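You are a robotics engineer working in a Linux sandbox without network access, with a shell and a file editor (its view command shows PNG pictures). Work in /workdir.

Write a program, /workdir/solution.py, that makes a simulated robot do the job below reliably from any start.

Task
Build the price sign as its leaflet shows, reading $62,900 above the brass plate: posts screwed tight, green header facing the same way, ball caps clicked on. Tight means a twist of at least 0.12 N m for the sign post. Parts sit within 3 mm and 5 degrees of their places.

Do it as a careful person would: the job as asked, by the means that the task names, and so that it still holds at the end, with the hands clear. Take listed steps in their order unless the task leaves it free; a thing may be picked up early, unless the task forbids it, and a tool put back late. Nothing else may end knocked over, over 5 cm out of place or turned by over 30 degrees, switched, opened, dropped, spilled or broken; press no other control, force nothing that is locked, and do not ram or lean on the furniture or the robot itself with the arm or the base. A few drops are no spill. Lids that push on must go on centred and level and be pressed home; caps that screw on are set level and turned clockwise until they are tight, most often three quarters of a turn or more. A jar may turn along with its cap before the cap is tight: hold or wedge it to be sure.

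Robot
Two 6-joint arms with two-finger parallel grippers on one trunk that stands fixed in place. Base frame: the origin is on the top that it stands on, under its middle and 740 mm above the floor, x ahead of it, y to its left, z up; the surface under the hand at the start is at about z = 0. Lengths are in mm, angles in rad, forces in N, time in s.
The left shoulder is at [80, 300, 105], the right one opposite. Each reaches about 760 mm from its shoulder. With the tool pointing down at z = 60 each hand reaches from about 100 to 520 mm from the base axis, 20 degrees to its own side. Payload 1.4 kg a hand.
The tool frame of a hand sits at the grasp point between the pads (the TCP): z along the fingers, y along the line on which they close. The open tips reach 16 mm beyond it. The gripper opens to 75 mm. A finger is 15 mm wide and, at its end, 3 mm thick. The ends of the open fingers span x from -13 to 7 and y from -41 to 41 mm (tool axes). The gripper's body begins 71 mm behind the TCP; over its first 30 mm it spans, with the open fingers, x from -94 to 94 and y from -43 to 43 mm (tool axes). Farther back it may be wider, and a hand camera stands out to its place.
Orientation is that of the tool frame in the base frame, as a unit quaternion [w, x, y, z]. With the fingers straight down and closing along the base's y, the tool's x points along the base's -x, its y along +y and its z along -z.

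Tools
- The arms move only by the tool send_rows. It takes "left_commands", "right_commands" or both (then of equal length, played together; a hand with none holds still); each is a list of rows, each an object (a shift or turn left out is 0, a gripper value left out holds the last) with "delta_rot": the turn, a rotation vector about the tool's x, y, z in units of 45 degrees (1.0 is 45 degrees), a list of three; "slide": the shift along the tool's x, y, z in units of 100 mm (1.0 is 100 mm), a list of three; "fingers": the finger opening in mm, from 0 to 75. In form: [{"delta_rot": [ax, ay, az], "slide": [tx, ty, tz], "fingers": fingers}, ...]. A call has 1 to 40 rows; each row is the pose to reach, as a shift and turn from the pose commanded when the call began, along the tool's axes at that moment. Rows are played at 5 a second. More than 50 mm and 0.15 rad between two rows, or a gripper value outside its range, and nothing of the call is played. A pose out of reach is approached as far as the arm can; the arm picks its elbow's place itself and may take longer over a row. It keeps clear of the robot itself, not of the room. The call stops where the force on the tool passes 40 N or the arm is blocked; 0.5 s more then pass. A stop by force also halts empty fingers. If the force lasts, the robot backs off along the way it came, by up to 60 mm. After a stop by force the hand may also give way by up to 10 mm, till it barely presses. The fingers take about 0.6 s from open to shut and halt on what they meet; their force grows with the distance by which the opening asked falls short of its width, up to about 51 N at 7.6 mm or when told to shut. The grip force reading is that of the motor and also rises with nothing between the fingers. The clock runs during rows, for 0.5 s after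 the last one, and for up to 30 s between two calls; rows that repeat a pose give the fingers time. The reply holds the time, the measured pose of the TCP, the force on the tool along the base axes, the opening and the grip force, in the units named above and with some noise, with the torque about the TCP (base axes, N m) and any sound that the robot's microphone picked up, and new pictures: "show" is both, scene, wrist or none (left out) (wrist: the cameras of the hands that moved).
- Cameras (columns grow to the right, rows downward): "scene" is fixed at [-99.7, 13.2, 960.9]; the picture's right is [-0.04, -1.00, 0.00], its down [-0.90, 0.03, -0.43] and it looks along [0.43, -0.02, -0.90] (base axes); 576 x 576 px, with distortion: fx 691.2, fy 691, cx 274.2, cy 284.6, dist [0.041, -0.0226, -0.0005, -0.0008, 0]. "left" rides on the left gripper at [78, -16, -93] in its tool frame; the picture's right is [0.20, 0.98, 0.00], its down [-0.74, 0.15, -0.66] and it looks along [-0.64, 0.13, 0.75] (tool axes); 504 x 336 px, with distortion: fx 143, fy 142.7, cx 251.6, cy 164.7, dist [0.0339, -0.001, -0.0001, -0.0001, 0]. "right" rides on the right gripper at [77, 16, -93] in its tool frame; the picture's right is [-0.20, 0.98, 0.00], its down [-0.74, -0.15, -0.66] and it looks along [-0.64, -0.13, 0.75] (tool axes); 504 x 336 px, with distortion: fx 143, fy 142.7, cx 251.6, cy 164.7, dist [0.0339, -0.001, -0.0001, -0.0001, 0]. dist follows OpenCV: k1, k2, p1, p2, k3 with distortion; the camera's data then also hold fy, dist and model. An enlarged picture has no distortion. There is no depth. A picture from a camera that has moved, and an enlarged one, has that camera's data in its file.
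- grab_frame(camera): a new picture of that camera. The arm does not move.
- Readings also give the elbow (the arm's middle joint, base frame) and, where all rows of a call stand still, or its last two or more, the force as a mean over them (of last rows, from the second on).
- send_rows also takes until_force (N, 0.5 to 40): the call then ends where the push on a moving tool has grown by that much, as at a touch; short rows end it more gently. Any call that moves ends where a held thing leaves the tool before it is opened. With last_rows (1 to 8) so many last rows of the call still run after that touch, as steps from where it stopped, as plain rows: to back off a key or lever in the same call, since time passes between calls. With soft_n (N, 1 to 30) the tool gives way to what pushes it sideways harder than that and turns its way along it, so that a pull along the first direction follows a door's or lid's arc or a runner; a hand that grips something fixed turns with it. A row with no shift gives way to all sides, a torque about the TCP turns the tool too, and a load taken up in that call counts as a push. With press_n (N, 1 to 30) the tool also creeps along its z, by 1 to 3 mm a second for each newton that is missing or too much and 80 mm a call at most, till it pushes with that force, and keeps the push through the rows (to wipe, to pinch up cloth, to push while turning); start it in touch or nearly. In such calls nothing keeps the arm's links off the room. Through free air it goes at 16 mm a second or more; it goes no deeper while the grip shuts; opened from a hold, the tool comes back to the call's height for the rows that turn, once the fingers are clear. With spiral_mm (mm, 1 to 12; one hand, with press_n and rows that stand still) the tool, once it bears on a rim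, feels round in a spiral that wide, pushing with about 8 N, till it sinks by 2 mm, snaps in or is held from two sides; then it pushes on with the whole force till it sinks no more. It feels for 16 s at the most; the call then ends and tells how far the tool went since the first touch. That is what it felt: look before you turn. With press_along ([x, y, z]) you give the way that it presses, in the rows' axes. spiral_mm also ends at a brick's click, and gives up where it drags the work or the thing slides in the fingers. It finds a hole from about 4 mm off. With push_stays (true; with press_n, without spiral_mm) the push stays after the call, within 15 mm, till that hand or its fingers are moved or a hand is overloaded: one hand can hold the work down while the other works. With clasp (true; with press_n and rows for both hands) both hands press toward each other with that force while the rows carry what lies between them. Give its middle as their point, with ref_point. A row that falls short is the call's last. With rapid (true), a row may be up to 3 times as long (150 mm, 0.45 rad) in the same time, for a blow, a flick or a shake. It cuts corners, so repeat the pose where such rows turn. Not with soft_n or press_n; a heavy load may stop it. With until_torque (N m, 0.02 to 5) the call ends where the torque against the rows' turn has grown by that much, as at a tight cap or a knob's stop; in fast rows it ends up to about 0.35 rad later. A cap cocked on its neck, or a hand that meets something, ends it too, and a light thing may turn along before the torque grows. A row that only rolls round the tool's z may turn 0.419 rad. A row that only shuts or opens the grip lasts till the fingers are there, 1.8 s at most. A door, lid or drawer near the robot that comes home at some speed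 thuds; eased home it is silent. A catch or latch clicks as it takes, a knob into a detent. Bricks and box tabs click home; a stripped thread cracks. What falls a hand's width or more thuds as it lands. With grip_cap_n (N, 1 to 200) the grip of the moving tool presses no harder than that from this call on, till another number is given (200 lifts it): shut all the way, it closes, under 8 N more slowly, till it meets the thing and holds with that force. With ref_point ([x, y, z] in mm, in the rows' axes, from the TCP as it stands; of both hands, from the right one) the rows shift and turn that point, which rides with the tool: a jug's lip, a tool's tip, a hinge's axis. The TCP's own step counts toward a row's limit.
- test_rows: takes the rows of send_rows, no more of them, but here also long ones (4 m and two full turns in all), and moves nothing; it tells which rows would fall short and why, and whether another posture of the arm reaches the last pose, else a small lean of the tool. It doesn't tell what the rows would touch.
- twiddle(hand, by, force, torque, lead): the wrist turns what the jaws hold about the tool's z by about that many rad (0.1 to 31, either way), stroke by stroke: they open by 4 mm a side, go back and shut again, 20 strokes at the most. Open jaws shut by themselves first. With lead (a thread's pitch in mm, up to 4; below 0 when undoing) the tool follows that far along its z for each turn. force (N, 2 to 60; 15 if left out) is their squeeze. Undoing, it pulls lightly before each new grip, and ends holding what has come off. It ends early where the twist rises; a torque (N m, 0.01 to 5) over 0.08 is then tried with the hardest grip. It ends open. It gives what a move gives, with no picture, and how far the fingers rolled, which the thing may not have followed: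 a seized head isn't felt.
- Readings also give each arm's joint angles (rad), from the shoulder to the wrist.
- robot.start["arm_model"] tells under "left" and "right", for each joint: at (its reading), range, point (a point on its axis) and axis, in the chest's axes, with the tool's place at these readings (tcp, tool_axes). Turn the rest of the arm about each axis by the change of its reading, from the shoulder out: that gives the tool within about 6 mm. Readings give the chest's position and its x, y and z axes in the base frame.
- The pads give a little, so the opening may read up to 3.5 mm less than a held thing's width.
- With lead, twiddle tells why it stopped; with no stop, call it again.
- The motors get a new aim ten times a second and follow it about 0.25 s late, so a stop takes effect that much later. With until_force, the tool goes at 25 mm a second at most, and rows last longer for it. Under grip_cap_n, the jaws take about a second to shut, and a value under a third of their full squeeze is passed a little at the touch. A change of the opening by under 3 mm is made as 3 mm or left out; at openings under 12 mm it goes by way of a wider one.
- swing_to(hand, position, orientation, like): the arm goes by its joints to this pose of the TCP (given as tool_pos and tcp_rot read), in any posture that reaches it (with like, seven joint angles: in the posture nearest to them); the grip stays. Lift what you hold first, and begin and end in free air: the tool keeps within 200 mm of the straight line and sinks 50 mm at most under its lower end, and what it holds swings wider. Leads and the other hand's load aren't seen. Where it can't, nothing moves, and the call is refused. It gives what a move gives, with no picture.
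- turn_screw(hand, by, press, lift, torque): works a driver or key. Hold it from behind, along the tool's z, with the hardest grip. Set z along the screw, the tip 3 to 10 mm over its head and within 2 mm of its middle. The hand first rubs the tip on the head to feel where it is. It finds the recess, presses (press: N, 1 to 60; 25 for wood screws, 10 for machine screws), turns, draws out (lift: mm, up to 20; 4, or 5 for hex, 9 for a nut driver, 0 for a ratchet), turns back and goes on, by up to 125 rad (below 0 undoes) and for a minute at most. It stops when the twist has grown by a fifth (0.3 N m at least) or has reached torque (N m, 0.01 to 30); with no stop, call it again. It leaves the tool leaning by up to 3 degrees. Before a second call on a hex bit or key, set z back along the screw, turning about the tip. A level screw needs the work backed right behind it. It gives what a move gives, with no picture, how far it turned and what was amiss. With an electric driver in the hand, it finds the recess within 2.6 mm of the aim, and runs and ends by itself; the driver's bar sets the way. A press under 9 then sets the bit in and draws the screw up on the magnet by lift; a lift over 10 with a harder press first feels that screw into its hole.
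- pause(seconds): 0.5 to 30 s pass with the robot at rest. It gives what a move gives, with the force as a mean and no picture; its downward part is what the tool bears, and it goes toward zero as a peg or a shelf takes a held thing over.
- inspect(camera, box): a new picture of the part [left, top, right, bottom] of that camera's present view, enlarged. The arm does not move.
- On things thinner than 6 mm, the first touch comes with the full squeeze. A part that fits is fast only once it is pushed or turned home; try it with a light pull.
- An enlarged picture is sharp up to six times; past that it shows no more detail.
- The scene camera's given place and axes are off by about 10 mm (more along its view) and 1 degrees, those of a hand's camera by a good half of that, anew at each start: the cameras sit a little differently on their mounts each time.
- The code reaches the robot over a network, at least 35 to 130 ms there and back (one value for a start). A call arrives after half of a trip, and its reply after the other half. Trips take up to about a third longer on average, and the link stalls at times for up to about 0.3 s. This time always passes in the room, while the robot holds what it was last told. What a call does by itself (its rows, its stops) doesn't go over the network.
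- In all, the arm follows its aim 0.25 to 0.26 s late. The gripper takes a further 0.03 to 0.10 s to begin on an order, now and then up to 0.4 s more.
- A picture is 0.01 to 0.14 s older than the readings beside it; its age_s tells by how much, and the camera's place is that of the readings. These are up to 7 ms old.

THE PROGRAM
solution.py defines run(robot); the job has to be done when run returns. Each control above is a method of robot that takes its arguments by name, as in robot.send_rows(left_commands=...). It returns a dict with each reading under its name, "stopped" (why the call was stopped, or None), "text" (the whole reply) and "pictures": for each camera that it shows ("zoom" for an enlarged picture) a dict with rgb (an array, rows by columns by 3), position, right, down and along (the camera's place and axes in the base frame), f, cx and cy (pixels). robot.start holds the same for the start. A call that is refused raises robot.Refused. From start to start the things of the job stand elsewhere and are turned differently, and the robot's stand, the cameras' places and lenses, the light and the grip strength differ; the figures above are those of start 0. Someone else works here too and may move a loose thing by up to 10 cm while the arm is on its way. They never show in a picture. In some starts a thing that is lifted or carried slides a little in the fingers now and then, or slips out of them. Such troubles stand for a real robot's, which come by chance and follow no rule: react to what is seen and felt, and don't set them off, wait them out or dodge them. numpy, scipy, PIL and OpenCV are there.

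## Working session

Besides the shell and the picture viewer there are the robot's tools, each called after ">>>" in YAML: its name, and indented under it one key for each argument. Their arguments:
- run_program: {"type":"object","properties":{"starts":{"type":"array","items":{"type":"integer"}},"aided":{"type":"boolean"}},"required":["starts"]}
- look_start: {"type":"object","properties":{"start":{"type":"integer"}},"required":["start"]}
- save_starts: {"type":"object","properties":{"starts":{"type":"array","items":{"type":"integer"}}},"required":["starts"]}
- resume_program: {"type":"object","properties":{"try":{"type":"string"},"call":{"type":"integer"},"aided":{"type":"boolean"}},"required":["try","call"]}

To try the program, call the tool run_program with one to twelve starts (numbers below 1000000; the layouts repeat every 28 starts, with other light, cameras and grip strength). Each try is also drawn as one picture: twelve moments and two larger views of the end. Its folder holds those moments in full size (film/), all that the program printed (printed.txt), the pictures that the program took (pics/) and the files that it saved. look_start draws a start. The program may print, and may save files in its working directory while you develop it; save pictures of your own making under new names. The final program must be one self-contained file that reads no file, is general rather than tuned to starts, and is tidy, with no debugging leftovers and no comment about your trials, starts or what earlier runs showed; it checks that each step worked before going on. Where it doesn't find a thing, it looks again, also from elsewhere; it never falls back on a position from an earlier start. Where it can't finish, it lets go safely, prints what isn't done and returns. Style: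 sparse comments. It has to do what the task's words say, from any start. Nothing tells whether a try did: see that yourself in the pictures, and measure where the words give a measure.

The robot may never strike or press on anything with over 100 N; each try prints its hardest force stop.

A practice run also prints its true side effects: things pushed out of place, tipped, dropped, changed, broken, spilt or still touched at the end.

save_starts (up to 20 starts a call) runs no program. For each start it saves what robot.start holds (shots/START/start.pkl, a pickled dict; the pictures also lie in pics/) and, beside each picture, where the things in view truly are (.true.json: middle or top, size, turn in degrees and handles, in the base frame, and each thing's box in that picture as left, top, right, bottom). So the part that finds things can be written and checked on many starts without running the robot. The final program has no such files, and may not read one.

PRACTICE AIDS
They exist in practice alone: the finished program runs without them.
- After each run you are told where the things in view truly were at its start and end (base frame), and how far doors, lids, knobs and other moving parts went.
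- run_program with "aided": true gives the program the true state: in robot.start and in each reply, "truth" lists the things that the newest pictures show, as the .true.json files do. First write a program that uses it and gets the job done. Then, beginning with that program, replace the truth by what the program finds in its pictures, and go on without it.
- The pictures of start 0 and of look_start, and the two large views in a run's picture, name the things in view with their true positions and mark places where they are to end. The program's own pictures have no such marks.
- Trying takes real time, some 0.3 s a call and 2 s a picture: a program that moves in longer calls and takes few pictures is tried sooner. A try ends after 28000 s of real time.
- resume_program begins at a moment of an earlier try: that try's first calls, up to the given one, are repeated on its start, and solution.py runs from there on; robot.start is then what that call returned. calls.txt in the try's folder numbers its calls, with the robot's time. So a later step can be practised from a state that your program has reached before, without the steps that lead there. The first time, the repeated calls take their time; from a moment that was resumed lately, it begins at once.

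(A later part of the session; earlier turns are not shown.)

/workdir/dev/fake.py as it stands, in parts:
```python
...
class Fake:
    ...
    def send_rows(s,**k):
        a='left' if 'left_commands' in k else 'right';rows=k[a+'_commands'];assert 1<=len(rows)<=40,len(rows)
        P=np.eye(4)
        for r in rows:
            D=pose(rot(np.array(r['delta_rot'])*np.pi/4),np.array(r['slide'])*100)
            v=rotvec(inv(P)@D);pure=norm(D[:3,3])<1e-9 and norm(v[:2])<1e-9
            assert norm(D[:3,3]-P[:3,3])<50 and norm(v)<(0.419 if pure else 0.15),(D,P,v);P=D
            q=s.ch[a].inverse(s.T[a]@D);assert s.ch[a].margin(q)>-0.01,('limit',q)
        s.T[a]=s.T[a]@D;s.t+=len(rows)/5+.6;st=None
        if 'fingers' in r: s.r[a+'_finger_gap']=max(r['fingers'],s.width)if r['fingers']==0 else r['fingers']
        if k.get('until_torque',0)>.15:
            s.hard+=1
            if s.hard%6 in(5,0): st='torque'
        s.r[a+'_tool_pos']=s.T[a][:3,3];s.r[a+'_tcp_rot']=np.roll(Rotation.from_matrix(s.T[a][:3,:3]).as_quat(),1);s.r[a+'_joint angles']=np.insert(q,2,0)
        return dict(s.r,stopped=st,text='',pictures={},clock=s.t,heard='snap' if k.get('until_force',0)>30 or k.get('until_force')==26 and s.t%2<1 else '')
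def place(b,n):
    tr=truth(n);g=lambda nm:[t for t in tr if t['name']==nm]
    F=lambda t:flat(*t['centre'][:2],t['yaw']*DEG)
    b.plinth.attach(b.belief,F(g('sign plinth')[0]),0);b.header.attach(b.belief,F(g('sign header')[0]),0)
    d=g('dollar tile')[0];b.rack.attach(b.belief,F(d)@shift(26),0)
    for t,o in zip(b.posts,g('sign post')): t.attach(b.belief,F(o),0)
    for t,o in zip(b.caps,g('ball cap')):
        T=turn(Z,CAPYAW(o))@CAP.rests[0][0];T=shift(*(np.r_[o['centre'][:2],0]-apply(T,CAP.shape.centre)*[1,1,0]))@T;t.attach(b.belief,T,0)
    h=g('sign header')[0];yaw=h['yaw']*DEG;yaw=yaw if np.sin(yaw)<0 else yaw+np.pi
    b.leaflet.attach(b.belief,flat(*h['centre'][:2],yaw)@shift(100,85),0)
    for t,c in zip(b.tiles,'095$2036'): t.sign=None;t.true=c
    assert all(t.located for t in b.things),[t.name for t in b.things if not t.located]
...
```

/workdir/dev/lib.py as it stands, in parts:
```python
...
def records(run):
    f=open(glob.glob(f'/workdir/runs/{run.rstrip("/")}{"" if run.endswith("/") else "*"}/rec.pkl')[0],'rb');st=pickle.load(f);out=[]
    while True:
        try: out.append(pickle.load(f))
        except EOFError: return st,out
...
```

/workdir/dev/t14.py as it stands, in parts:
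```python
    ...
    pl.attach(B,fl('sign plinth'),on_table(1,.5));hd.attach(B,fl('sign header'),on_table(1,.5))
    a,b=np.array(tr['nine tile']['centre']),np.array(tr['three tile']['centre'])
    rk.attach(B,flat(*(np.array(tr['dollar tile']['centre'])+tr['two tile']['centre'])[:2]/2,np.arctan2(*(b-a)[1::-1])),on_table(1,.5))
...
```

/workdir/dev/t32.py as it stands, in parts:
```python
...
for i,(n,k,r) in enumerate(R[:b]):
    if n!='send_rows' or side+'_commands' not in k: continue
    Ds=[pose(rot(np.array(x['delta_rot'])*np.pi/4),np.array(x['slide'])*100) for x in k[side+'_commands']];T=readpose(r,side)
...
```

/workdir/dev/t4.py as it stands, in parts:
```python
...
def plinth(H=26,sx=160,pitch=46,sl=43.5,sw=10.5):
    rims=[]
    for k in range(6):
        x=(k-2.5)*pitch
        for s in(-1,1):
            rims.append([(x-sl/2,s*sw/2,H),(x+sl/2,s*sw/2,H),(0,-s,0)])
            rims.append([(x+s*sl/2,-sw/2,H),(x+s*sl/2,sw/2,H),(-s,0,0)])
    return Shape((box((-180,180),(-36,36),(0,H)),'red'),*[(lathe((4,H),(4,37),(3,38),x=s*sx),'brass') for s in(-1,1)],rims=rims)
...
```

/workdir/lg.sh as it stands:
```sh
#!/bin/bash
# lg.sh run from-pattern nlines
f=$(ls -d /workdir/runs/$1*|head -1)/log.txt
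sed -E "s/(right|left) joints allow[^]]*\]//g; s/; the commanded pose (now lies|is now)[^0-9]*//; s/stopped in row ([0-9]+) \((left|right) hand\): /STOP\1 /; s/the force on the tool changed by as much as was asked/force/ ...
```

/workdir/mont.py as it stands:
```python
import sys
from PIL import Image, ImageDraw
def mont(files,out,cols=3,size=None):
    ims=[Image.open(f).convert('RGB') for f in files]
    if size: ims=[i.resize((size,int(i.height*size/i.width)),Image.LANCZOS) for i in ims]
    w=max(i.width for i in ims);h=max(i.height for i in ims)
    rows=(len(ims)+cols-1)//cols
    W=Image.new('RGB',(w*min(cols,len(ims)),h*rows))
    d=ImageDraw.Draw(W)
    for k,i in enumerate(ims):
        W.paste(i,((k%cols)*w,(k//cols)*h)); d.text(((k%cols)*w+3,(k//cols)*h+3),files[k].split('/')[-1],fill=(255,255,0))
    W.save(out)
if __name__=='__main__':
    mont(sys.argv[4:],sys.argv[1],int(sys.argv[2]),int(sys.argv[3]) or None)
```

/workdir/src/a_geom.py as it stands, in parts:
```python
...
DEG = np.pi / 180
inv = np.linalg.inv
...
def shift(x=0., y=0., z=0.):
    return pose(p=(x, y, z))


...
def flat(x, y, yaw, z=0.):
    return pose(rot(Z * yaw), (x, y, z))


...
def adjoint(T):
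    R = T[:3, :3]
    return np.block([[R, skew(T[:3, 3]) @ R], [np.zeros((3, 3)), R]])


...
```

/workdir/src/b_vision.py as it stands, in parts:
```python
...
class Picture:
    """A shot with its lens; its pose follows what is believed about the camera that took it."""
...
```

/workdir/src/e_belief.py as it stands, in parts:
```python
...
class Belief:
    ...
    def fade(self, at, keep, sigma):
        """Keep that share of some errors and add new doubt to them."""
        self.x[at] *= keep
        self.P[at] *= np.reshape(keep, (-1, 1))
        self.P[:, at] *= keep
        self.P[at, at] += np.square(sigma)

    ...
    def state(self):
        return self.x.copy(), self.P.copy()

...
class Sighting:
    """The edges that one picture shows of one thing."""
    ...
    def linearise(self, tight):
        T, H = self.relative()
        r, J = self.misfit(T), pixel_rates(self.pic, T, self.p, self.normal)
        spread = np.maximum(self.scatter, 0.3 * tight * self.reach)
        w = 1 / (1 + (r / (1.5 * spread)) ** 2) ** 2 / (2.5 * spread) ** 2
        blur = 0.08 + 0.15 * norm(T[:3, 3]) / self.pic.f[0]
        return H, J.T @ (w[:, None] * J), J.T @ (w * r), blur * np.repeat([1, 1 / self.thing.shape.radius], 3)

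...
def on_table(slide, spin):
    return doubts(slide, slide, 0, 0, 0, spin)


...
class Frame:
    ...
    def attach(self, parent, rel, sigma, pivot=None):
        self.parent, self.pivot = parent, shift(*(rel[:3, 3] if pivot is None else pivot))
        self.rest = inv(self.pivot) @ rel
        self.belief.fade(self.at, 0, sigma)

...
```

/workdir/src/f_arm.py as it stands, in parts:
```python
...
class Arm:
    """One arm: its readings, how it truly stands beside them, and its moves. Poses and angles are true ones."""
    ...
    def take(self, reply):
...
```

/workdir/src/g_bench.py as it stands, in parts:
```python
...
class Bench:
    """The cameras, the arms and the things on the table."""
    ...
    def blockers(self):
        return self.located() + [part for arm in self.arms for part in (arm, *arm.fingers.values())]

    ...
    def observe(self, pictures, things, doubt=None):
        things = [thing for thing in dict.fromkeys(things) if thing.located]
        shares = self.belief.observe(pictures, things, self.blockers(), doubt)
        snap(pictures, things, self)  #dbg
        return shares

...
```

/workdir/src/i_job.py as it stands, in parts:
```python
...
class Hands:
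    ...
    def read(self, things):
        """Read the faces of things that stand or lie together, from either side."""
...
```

View /workdir/v/a.png

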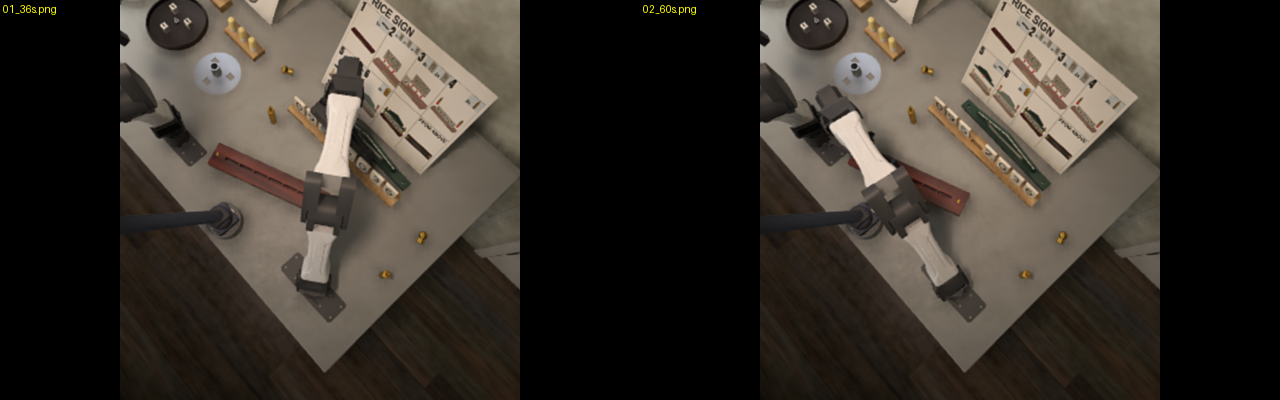

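```bash
cd /workdir; ./lg.sh 018_start31 "plate" 60 | grep -v "err\|glyph\|test_rows" | cut -c1-130; python3 mont.py v/a.png 3 500 runs/018_start31/s0{09,10,12,13,16,17}.jpg
```

```text
plate 0.614561145955866
  left 14 rows {} at [405.2 295.9 245.3] F [ 0.5 -0.5  1. ] M [-0.03  0.05 -0.06] gap 55.0 None 15.4
  left 13 rows {'show': 'wrist'} at [328.1  29.8 119.7] F [-0.3  0.1  1. ] M [0.05 0.04 0.03] gap 55.0 None 18.6
  saw {'rack': 0.93}
  saw {'tile': 0.95, 'rack': 1.0}
  saw {'finger': 0.9}
  left 13 rows {} at [399.7 351.3 221.1] F [ 0.7  0.8 -0.7] M [ 0.   -0.04  0.06] gap 55.0 None 22.4
  left 13 rows {} at [152.1 552.7 258.8] F [1.  1.3 2.3] M [-0.04 -0.02  0.04] gap 55.0 None 25.6
  right 19 rows {'show': 'wrist'} at [ 342.2 -177.7  121.2] F [-0.4 -0.2  1.6] M [0.01 0.04 0.03] gap 55.0 None 30.3
  saw {'rack': 0.96}
  saw {'tile': 0.97, 'rack': 0.9}
  saw {'finger': 0.73}
SIGNS ['0', '9', '5', '$', '2', '0', '3', '6'] heading
STEP tile 1 0
 []
PICK tile $ right 6 [393.7 -51.    5. ]
  right 18 rows {'show': 'wrist'} at [392.2 -51.4 100.1] F [-1.4 -3.1 -1.2] M [0.   0.03 0.02] gap 30.0 None 35.8
  saw {'tile': 0.74, 'plinth': 0.86, 'rack': 0.96}
  right 1 rows {} at [390.4 -53.9  99.7] F [-2.6 -1.9 -0.2] M [-0.05 -0.03 -0.04] gap 30.0 None 36.8
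  saw {'tile': 0.55, 'rack': 0.99}
  right 5 rows {'until_force': 15} at [390.  -53.7  65.3] F [-0.3  0.4  0.9] M [-0.05  0.04 -0.05] gap 30.0 None 39.0
  saw {'tile': 0.34, 'rack': 0.54}
  saw {'rack': 0.47}
  right 1 rows {} at [390.7 -52.6  64.5] F [-0.7 -1.2 -0.4] M [-0.03 -0.03  0.01] gap 30.0 None 40.0
  right 3 rows {'grip_cap_n': 200} at [389.4 -52.1  64.6] F [1.1 2.  0.4] M [0.01 0.   0.02] gap 8.4 None 41.4
  right 4 rows {} at [390.1 -50.9  90.9] F [-1.6 -1.  -1.8] M [ 0.02 -0.04  0.03] gap 8.4 None 43.0
  right 3 rows {} at [365.3 -53.4  91.1] F [2.3 2.7 0.8] M [-0.02  0.03  0.03] gap 8.4 None 44.2
PUT tile right [128.3 118.9  12.5]
  right 15 rows {'show': 'wrist'} at [127.7 120.  104. ] F [-0.7 -2.7 -0.1] M [ 0.    0.05 -0.03] gap 8.4 None 48.3
  saw {'tile': 0.7, 'plinth': 0.17}
  saw {'tile': 0.7}
  saw {'tile': 0.7, 'plinth': 0.47}
  LOOSENED plinth
  right 1 rows {} at [125.5 123.2 101.3] F [ 0.1 -3.6 -1.7] M [ 0.05  0.01 -0.04] gap 8.4 None 49.3
  saw {'tile': 0.46, 'plinth': 0.22}
```

View /workdir/v/a.png

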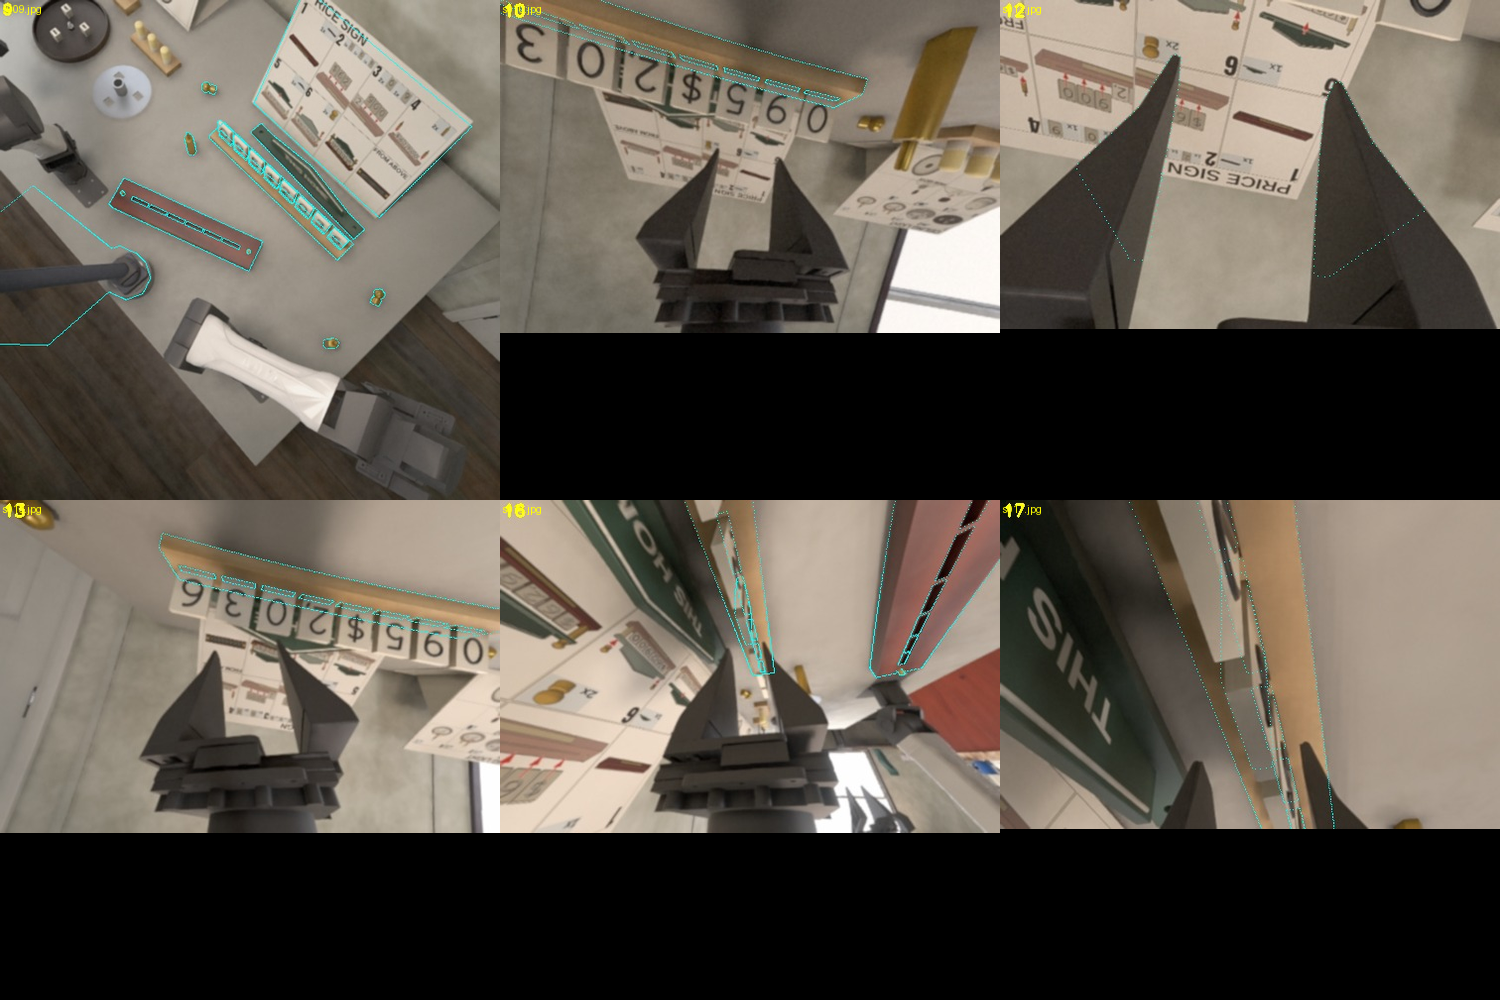

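```bash
cd /workdir; python3 mont.py v/a.png 2 760 runs/018_start31/s0{11,14,17,18}.jpg; python3 - <<'E'
exec(open('/workdir/dev/lib.py').read())
s,R=records('018_start31')
for i in range(20,38):
    n,k,r=R[i]
    t=[(t['centre'],t['tilt'],t['foot_top_z']) for t in r.get('truth',[]) if 'dollar' in t['name']] if r.get('pictures') else ''
    print(i+1,n,r.get('right_tool_pos'),t)
E
```

```text
21 test_rows None 
22 send_rows [342.2, -177.7, 121.2] [([390.0, -48.0, 38.0], 0, [5.0, 71.0])]
23 inspect None [([390.0, -48.0, 38.0], 0, [5.0, 71.0])]
24 inspect None [([390.0, -48.0, 38.0], 0, [5.0, 71.0])]
25 test_rows None 
26 test_rows None 
27 send_rows [387.6, -46.9, 107.2] [([390.0, -48.0, 38.0], 0, [5.0, 71.0])]
28 send_rows [390.3, -47.1, 96.9] 
29 inspect None [([390.0, -48.0, 38.0], 0, [5.0, 71.0])]
30 send_rows [390.5, -47.8, 61.3] 
31 inspect None [([390.0, -48.0, 38.0], 0, [5.0, 71.0])]
32 send_rows [390.8, -46.7, 61.0] 
33 send_rows [389.5, -46.2, 61.1] 
34 send_rows [390.4, -44.9, 87.4] 
35 send_rows [365.5, -47.1, 88.5] 
36 send_rows [124.0, 125.2, 100.1] [([130.0, 122.0, 72.0], 2, [38.0, 106.0])]
37 send_rows [121.8, 128.8, 98.8] 
38 inspect None [([130.0, 125.0, 70.0], 2, [37.0, 104.0])]
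```

View /workdir/v/a.png

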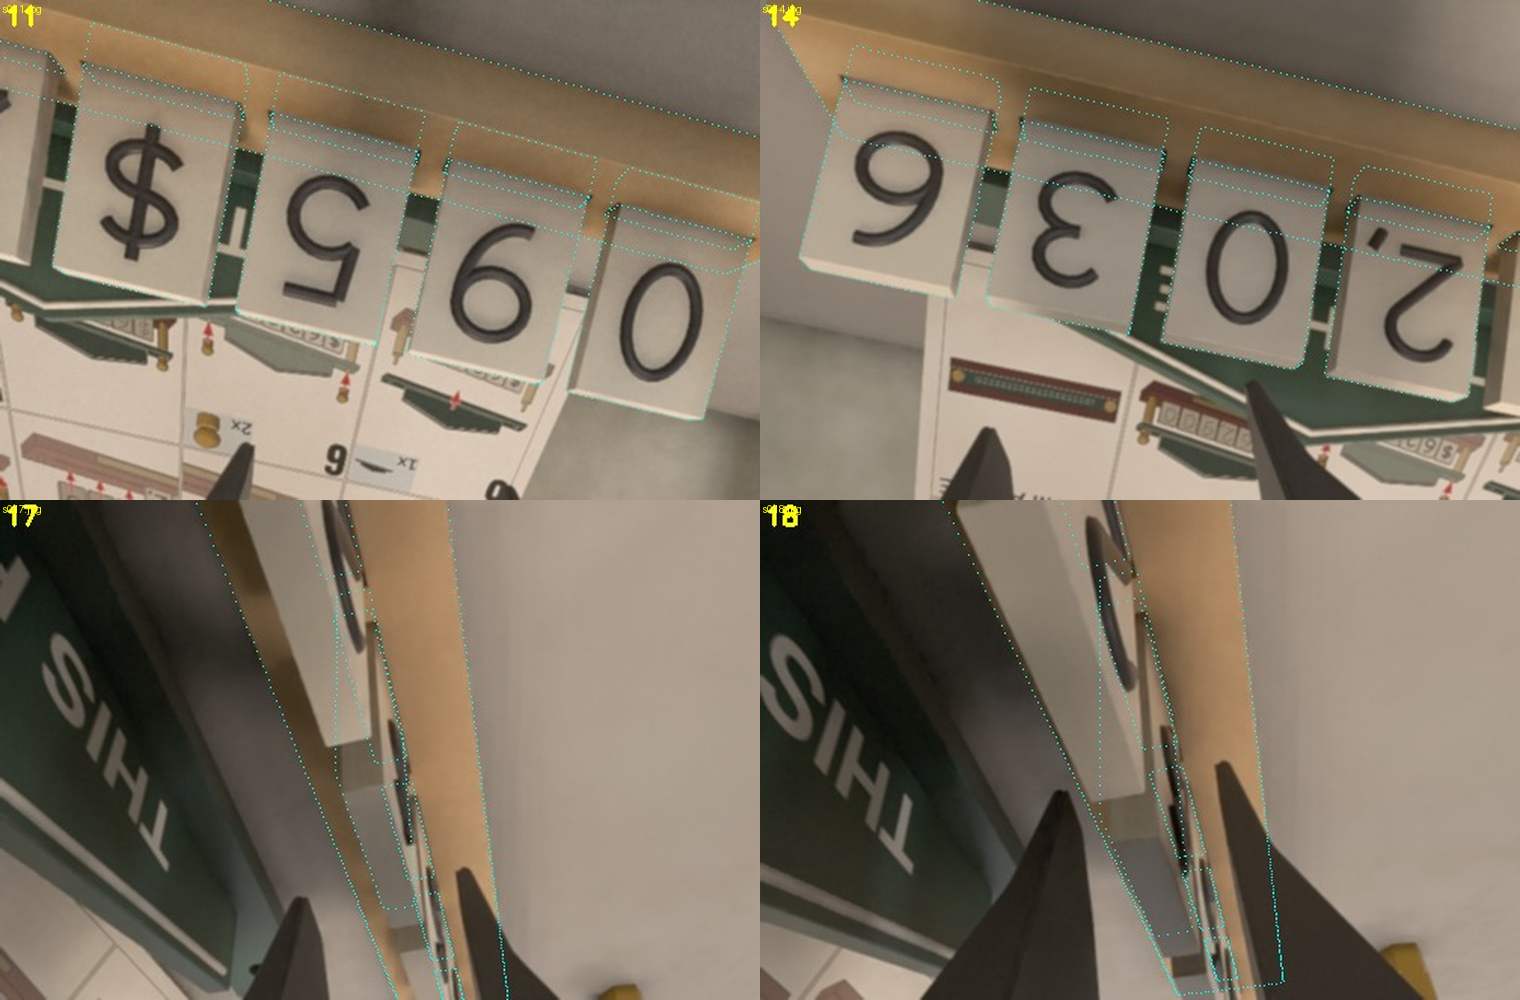

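```bash
cd /workdir; cat > dev/k1.py <<'E'
# camera poses measured against the true plinth and rack, for error-model fitting
exec(open('/workdir/dev/lib.py').read())
run=sys.argv[1];s,R=records(run)
class Rb: start=s
Arm.PLAY=0.012
b=Bench(Rb);arms={a.name:a for a in b.arms}
tr={}
for t in s['truth']: tr.setdefault(t['name'],t)
F=lambda t:flat(*t['centre'][:2],t['yaw']*DEG)
pl0=tr['sign plinth'];b.plinth.attach(b.belief,F(pl0),on_table(0.3,0.3))
six,d=tr['six tile'],tr['nine tile'];v=np.subtract(six['centre'],d['centre']);yaw=np.arctan2(v[1],v[0])
b.rack.attach(b.belief,flat(*(np.add(six['centre'],d['centre'])/2)[:2],yaw)@shift(-26),on_table(0.3,0.15))
out=[];hist={'left':[],'right':[]};last=pl0;seen=None
for i,(n,k,r) in enumerate(R):
    if not isinstance(r,dict): continue
    if n=='send_rows':
        for a in b.arms:
            if a.name+'_commands' in k: a.take(r);hist[a.name].append(a.read_q.copy())
        stand=i
    cam=k.get('camera') or ('left' if 'left_commands' in k else 'right')
    pics=r.get('pictures') or {}
    shot=pics.get('zoom') or pics.get(cam)
    if cam=='scene' or shot is None: continue
    for t in r.get('truth') or []:
        if t['name']=='sign plinth' and (t['centre']!=last['centre'] or t['yaw']!=last['yaw']):
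            last=t;b.plinth.attach(b.belief,F(t),on_table(0.3,0.3))
    a=arms[cam];pic=Picture(shot,a.camera)
    if i<5:
        b.observe([pic],list(a.fingers.values()));continue
    if 'zoom' in pics: continue
    for _ in range(2):
        before=b.belief.state();sh=b.observe([pic],[b.plinth,b.rack])
        if sh and min(sh.values())>.6: break
        b.belief.x,b.belief.P=before;b.belief.fade(a.play,1,0.015)
    else:
        b.belief.x,b.belief.P=before;continue
    W=np.zeros((6,6));C=pic.pose
    for th in sh:
        sg=Sighting(pic,th,[(x,x.pose) for x in b.blockers()],0.03,None);H,w,_,blur=sg.linearise(0.4)
        blur=blur+np.array([.3,.3,0,0,0,.004 if th is b.plinth else .002])
        w=inv(np.eye(6)+w@np.diag(blur**2))@w;A=adjoint(inv(th.pose)@C);W+=A.T@w@A
    out.append(dict(i=i,side=cam,q=a.read_q.copy(),read=a.read.copy(),C=C,W=W,mount=a.camera.mount,rel=a.camera.rel,share=min(sh.values()),gap=a.gap,hist=np.array(hist[cam][-2:]),rows=k[cam+'_commands'][-3:]))
pickle.dump((s,out),open(f'/tmp/k_{run}.pkl','wb'));print(run,len(out),sum(1 for n,k,r in R if k.get('show')))
E
for r in 29 48 52 34 33 44; do echo $r; done | xargs -P2 -I{} python3 dev/k1.py 018_start{}
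```

```text
018_start48 17 35
018_start29 19 44
018_start52 23 39
018_start34 19 34
018_start44 18 32
018_start33 12 31
```

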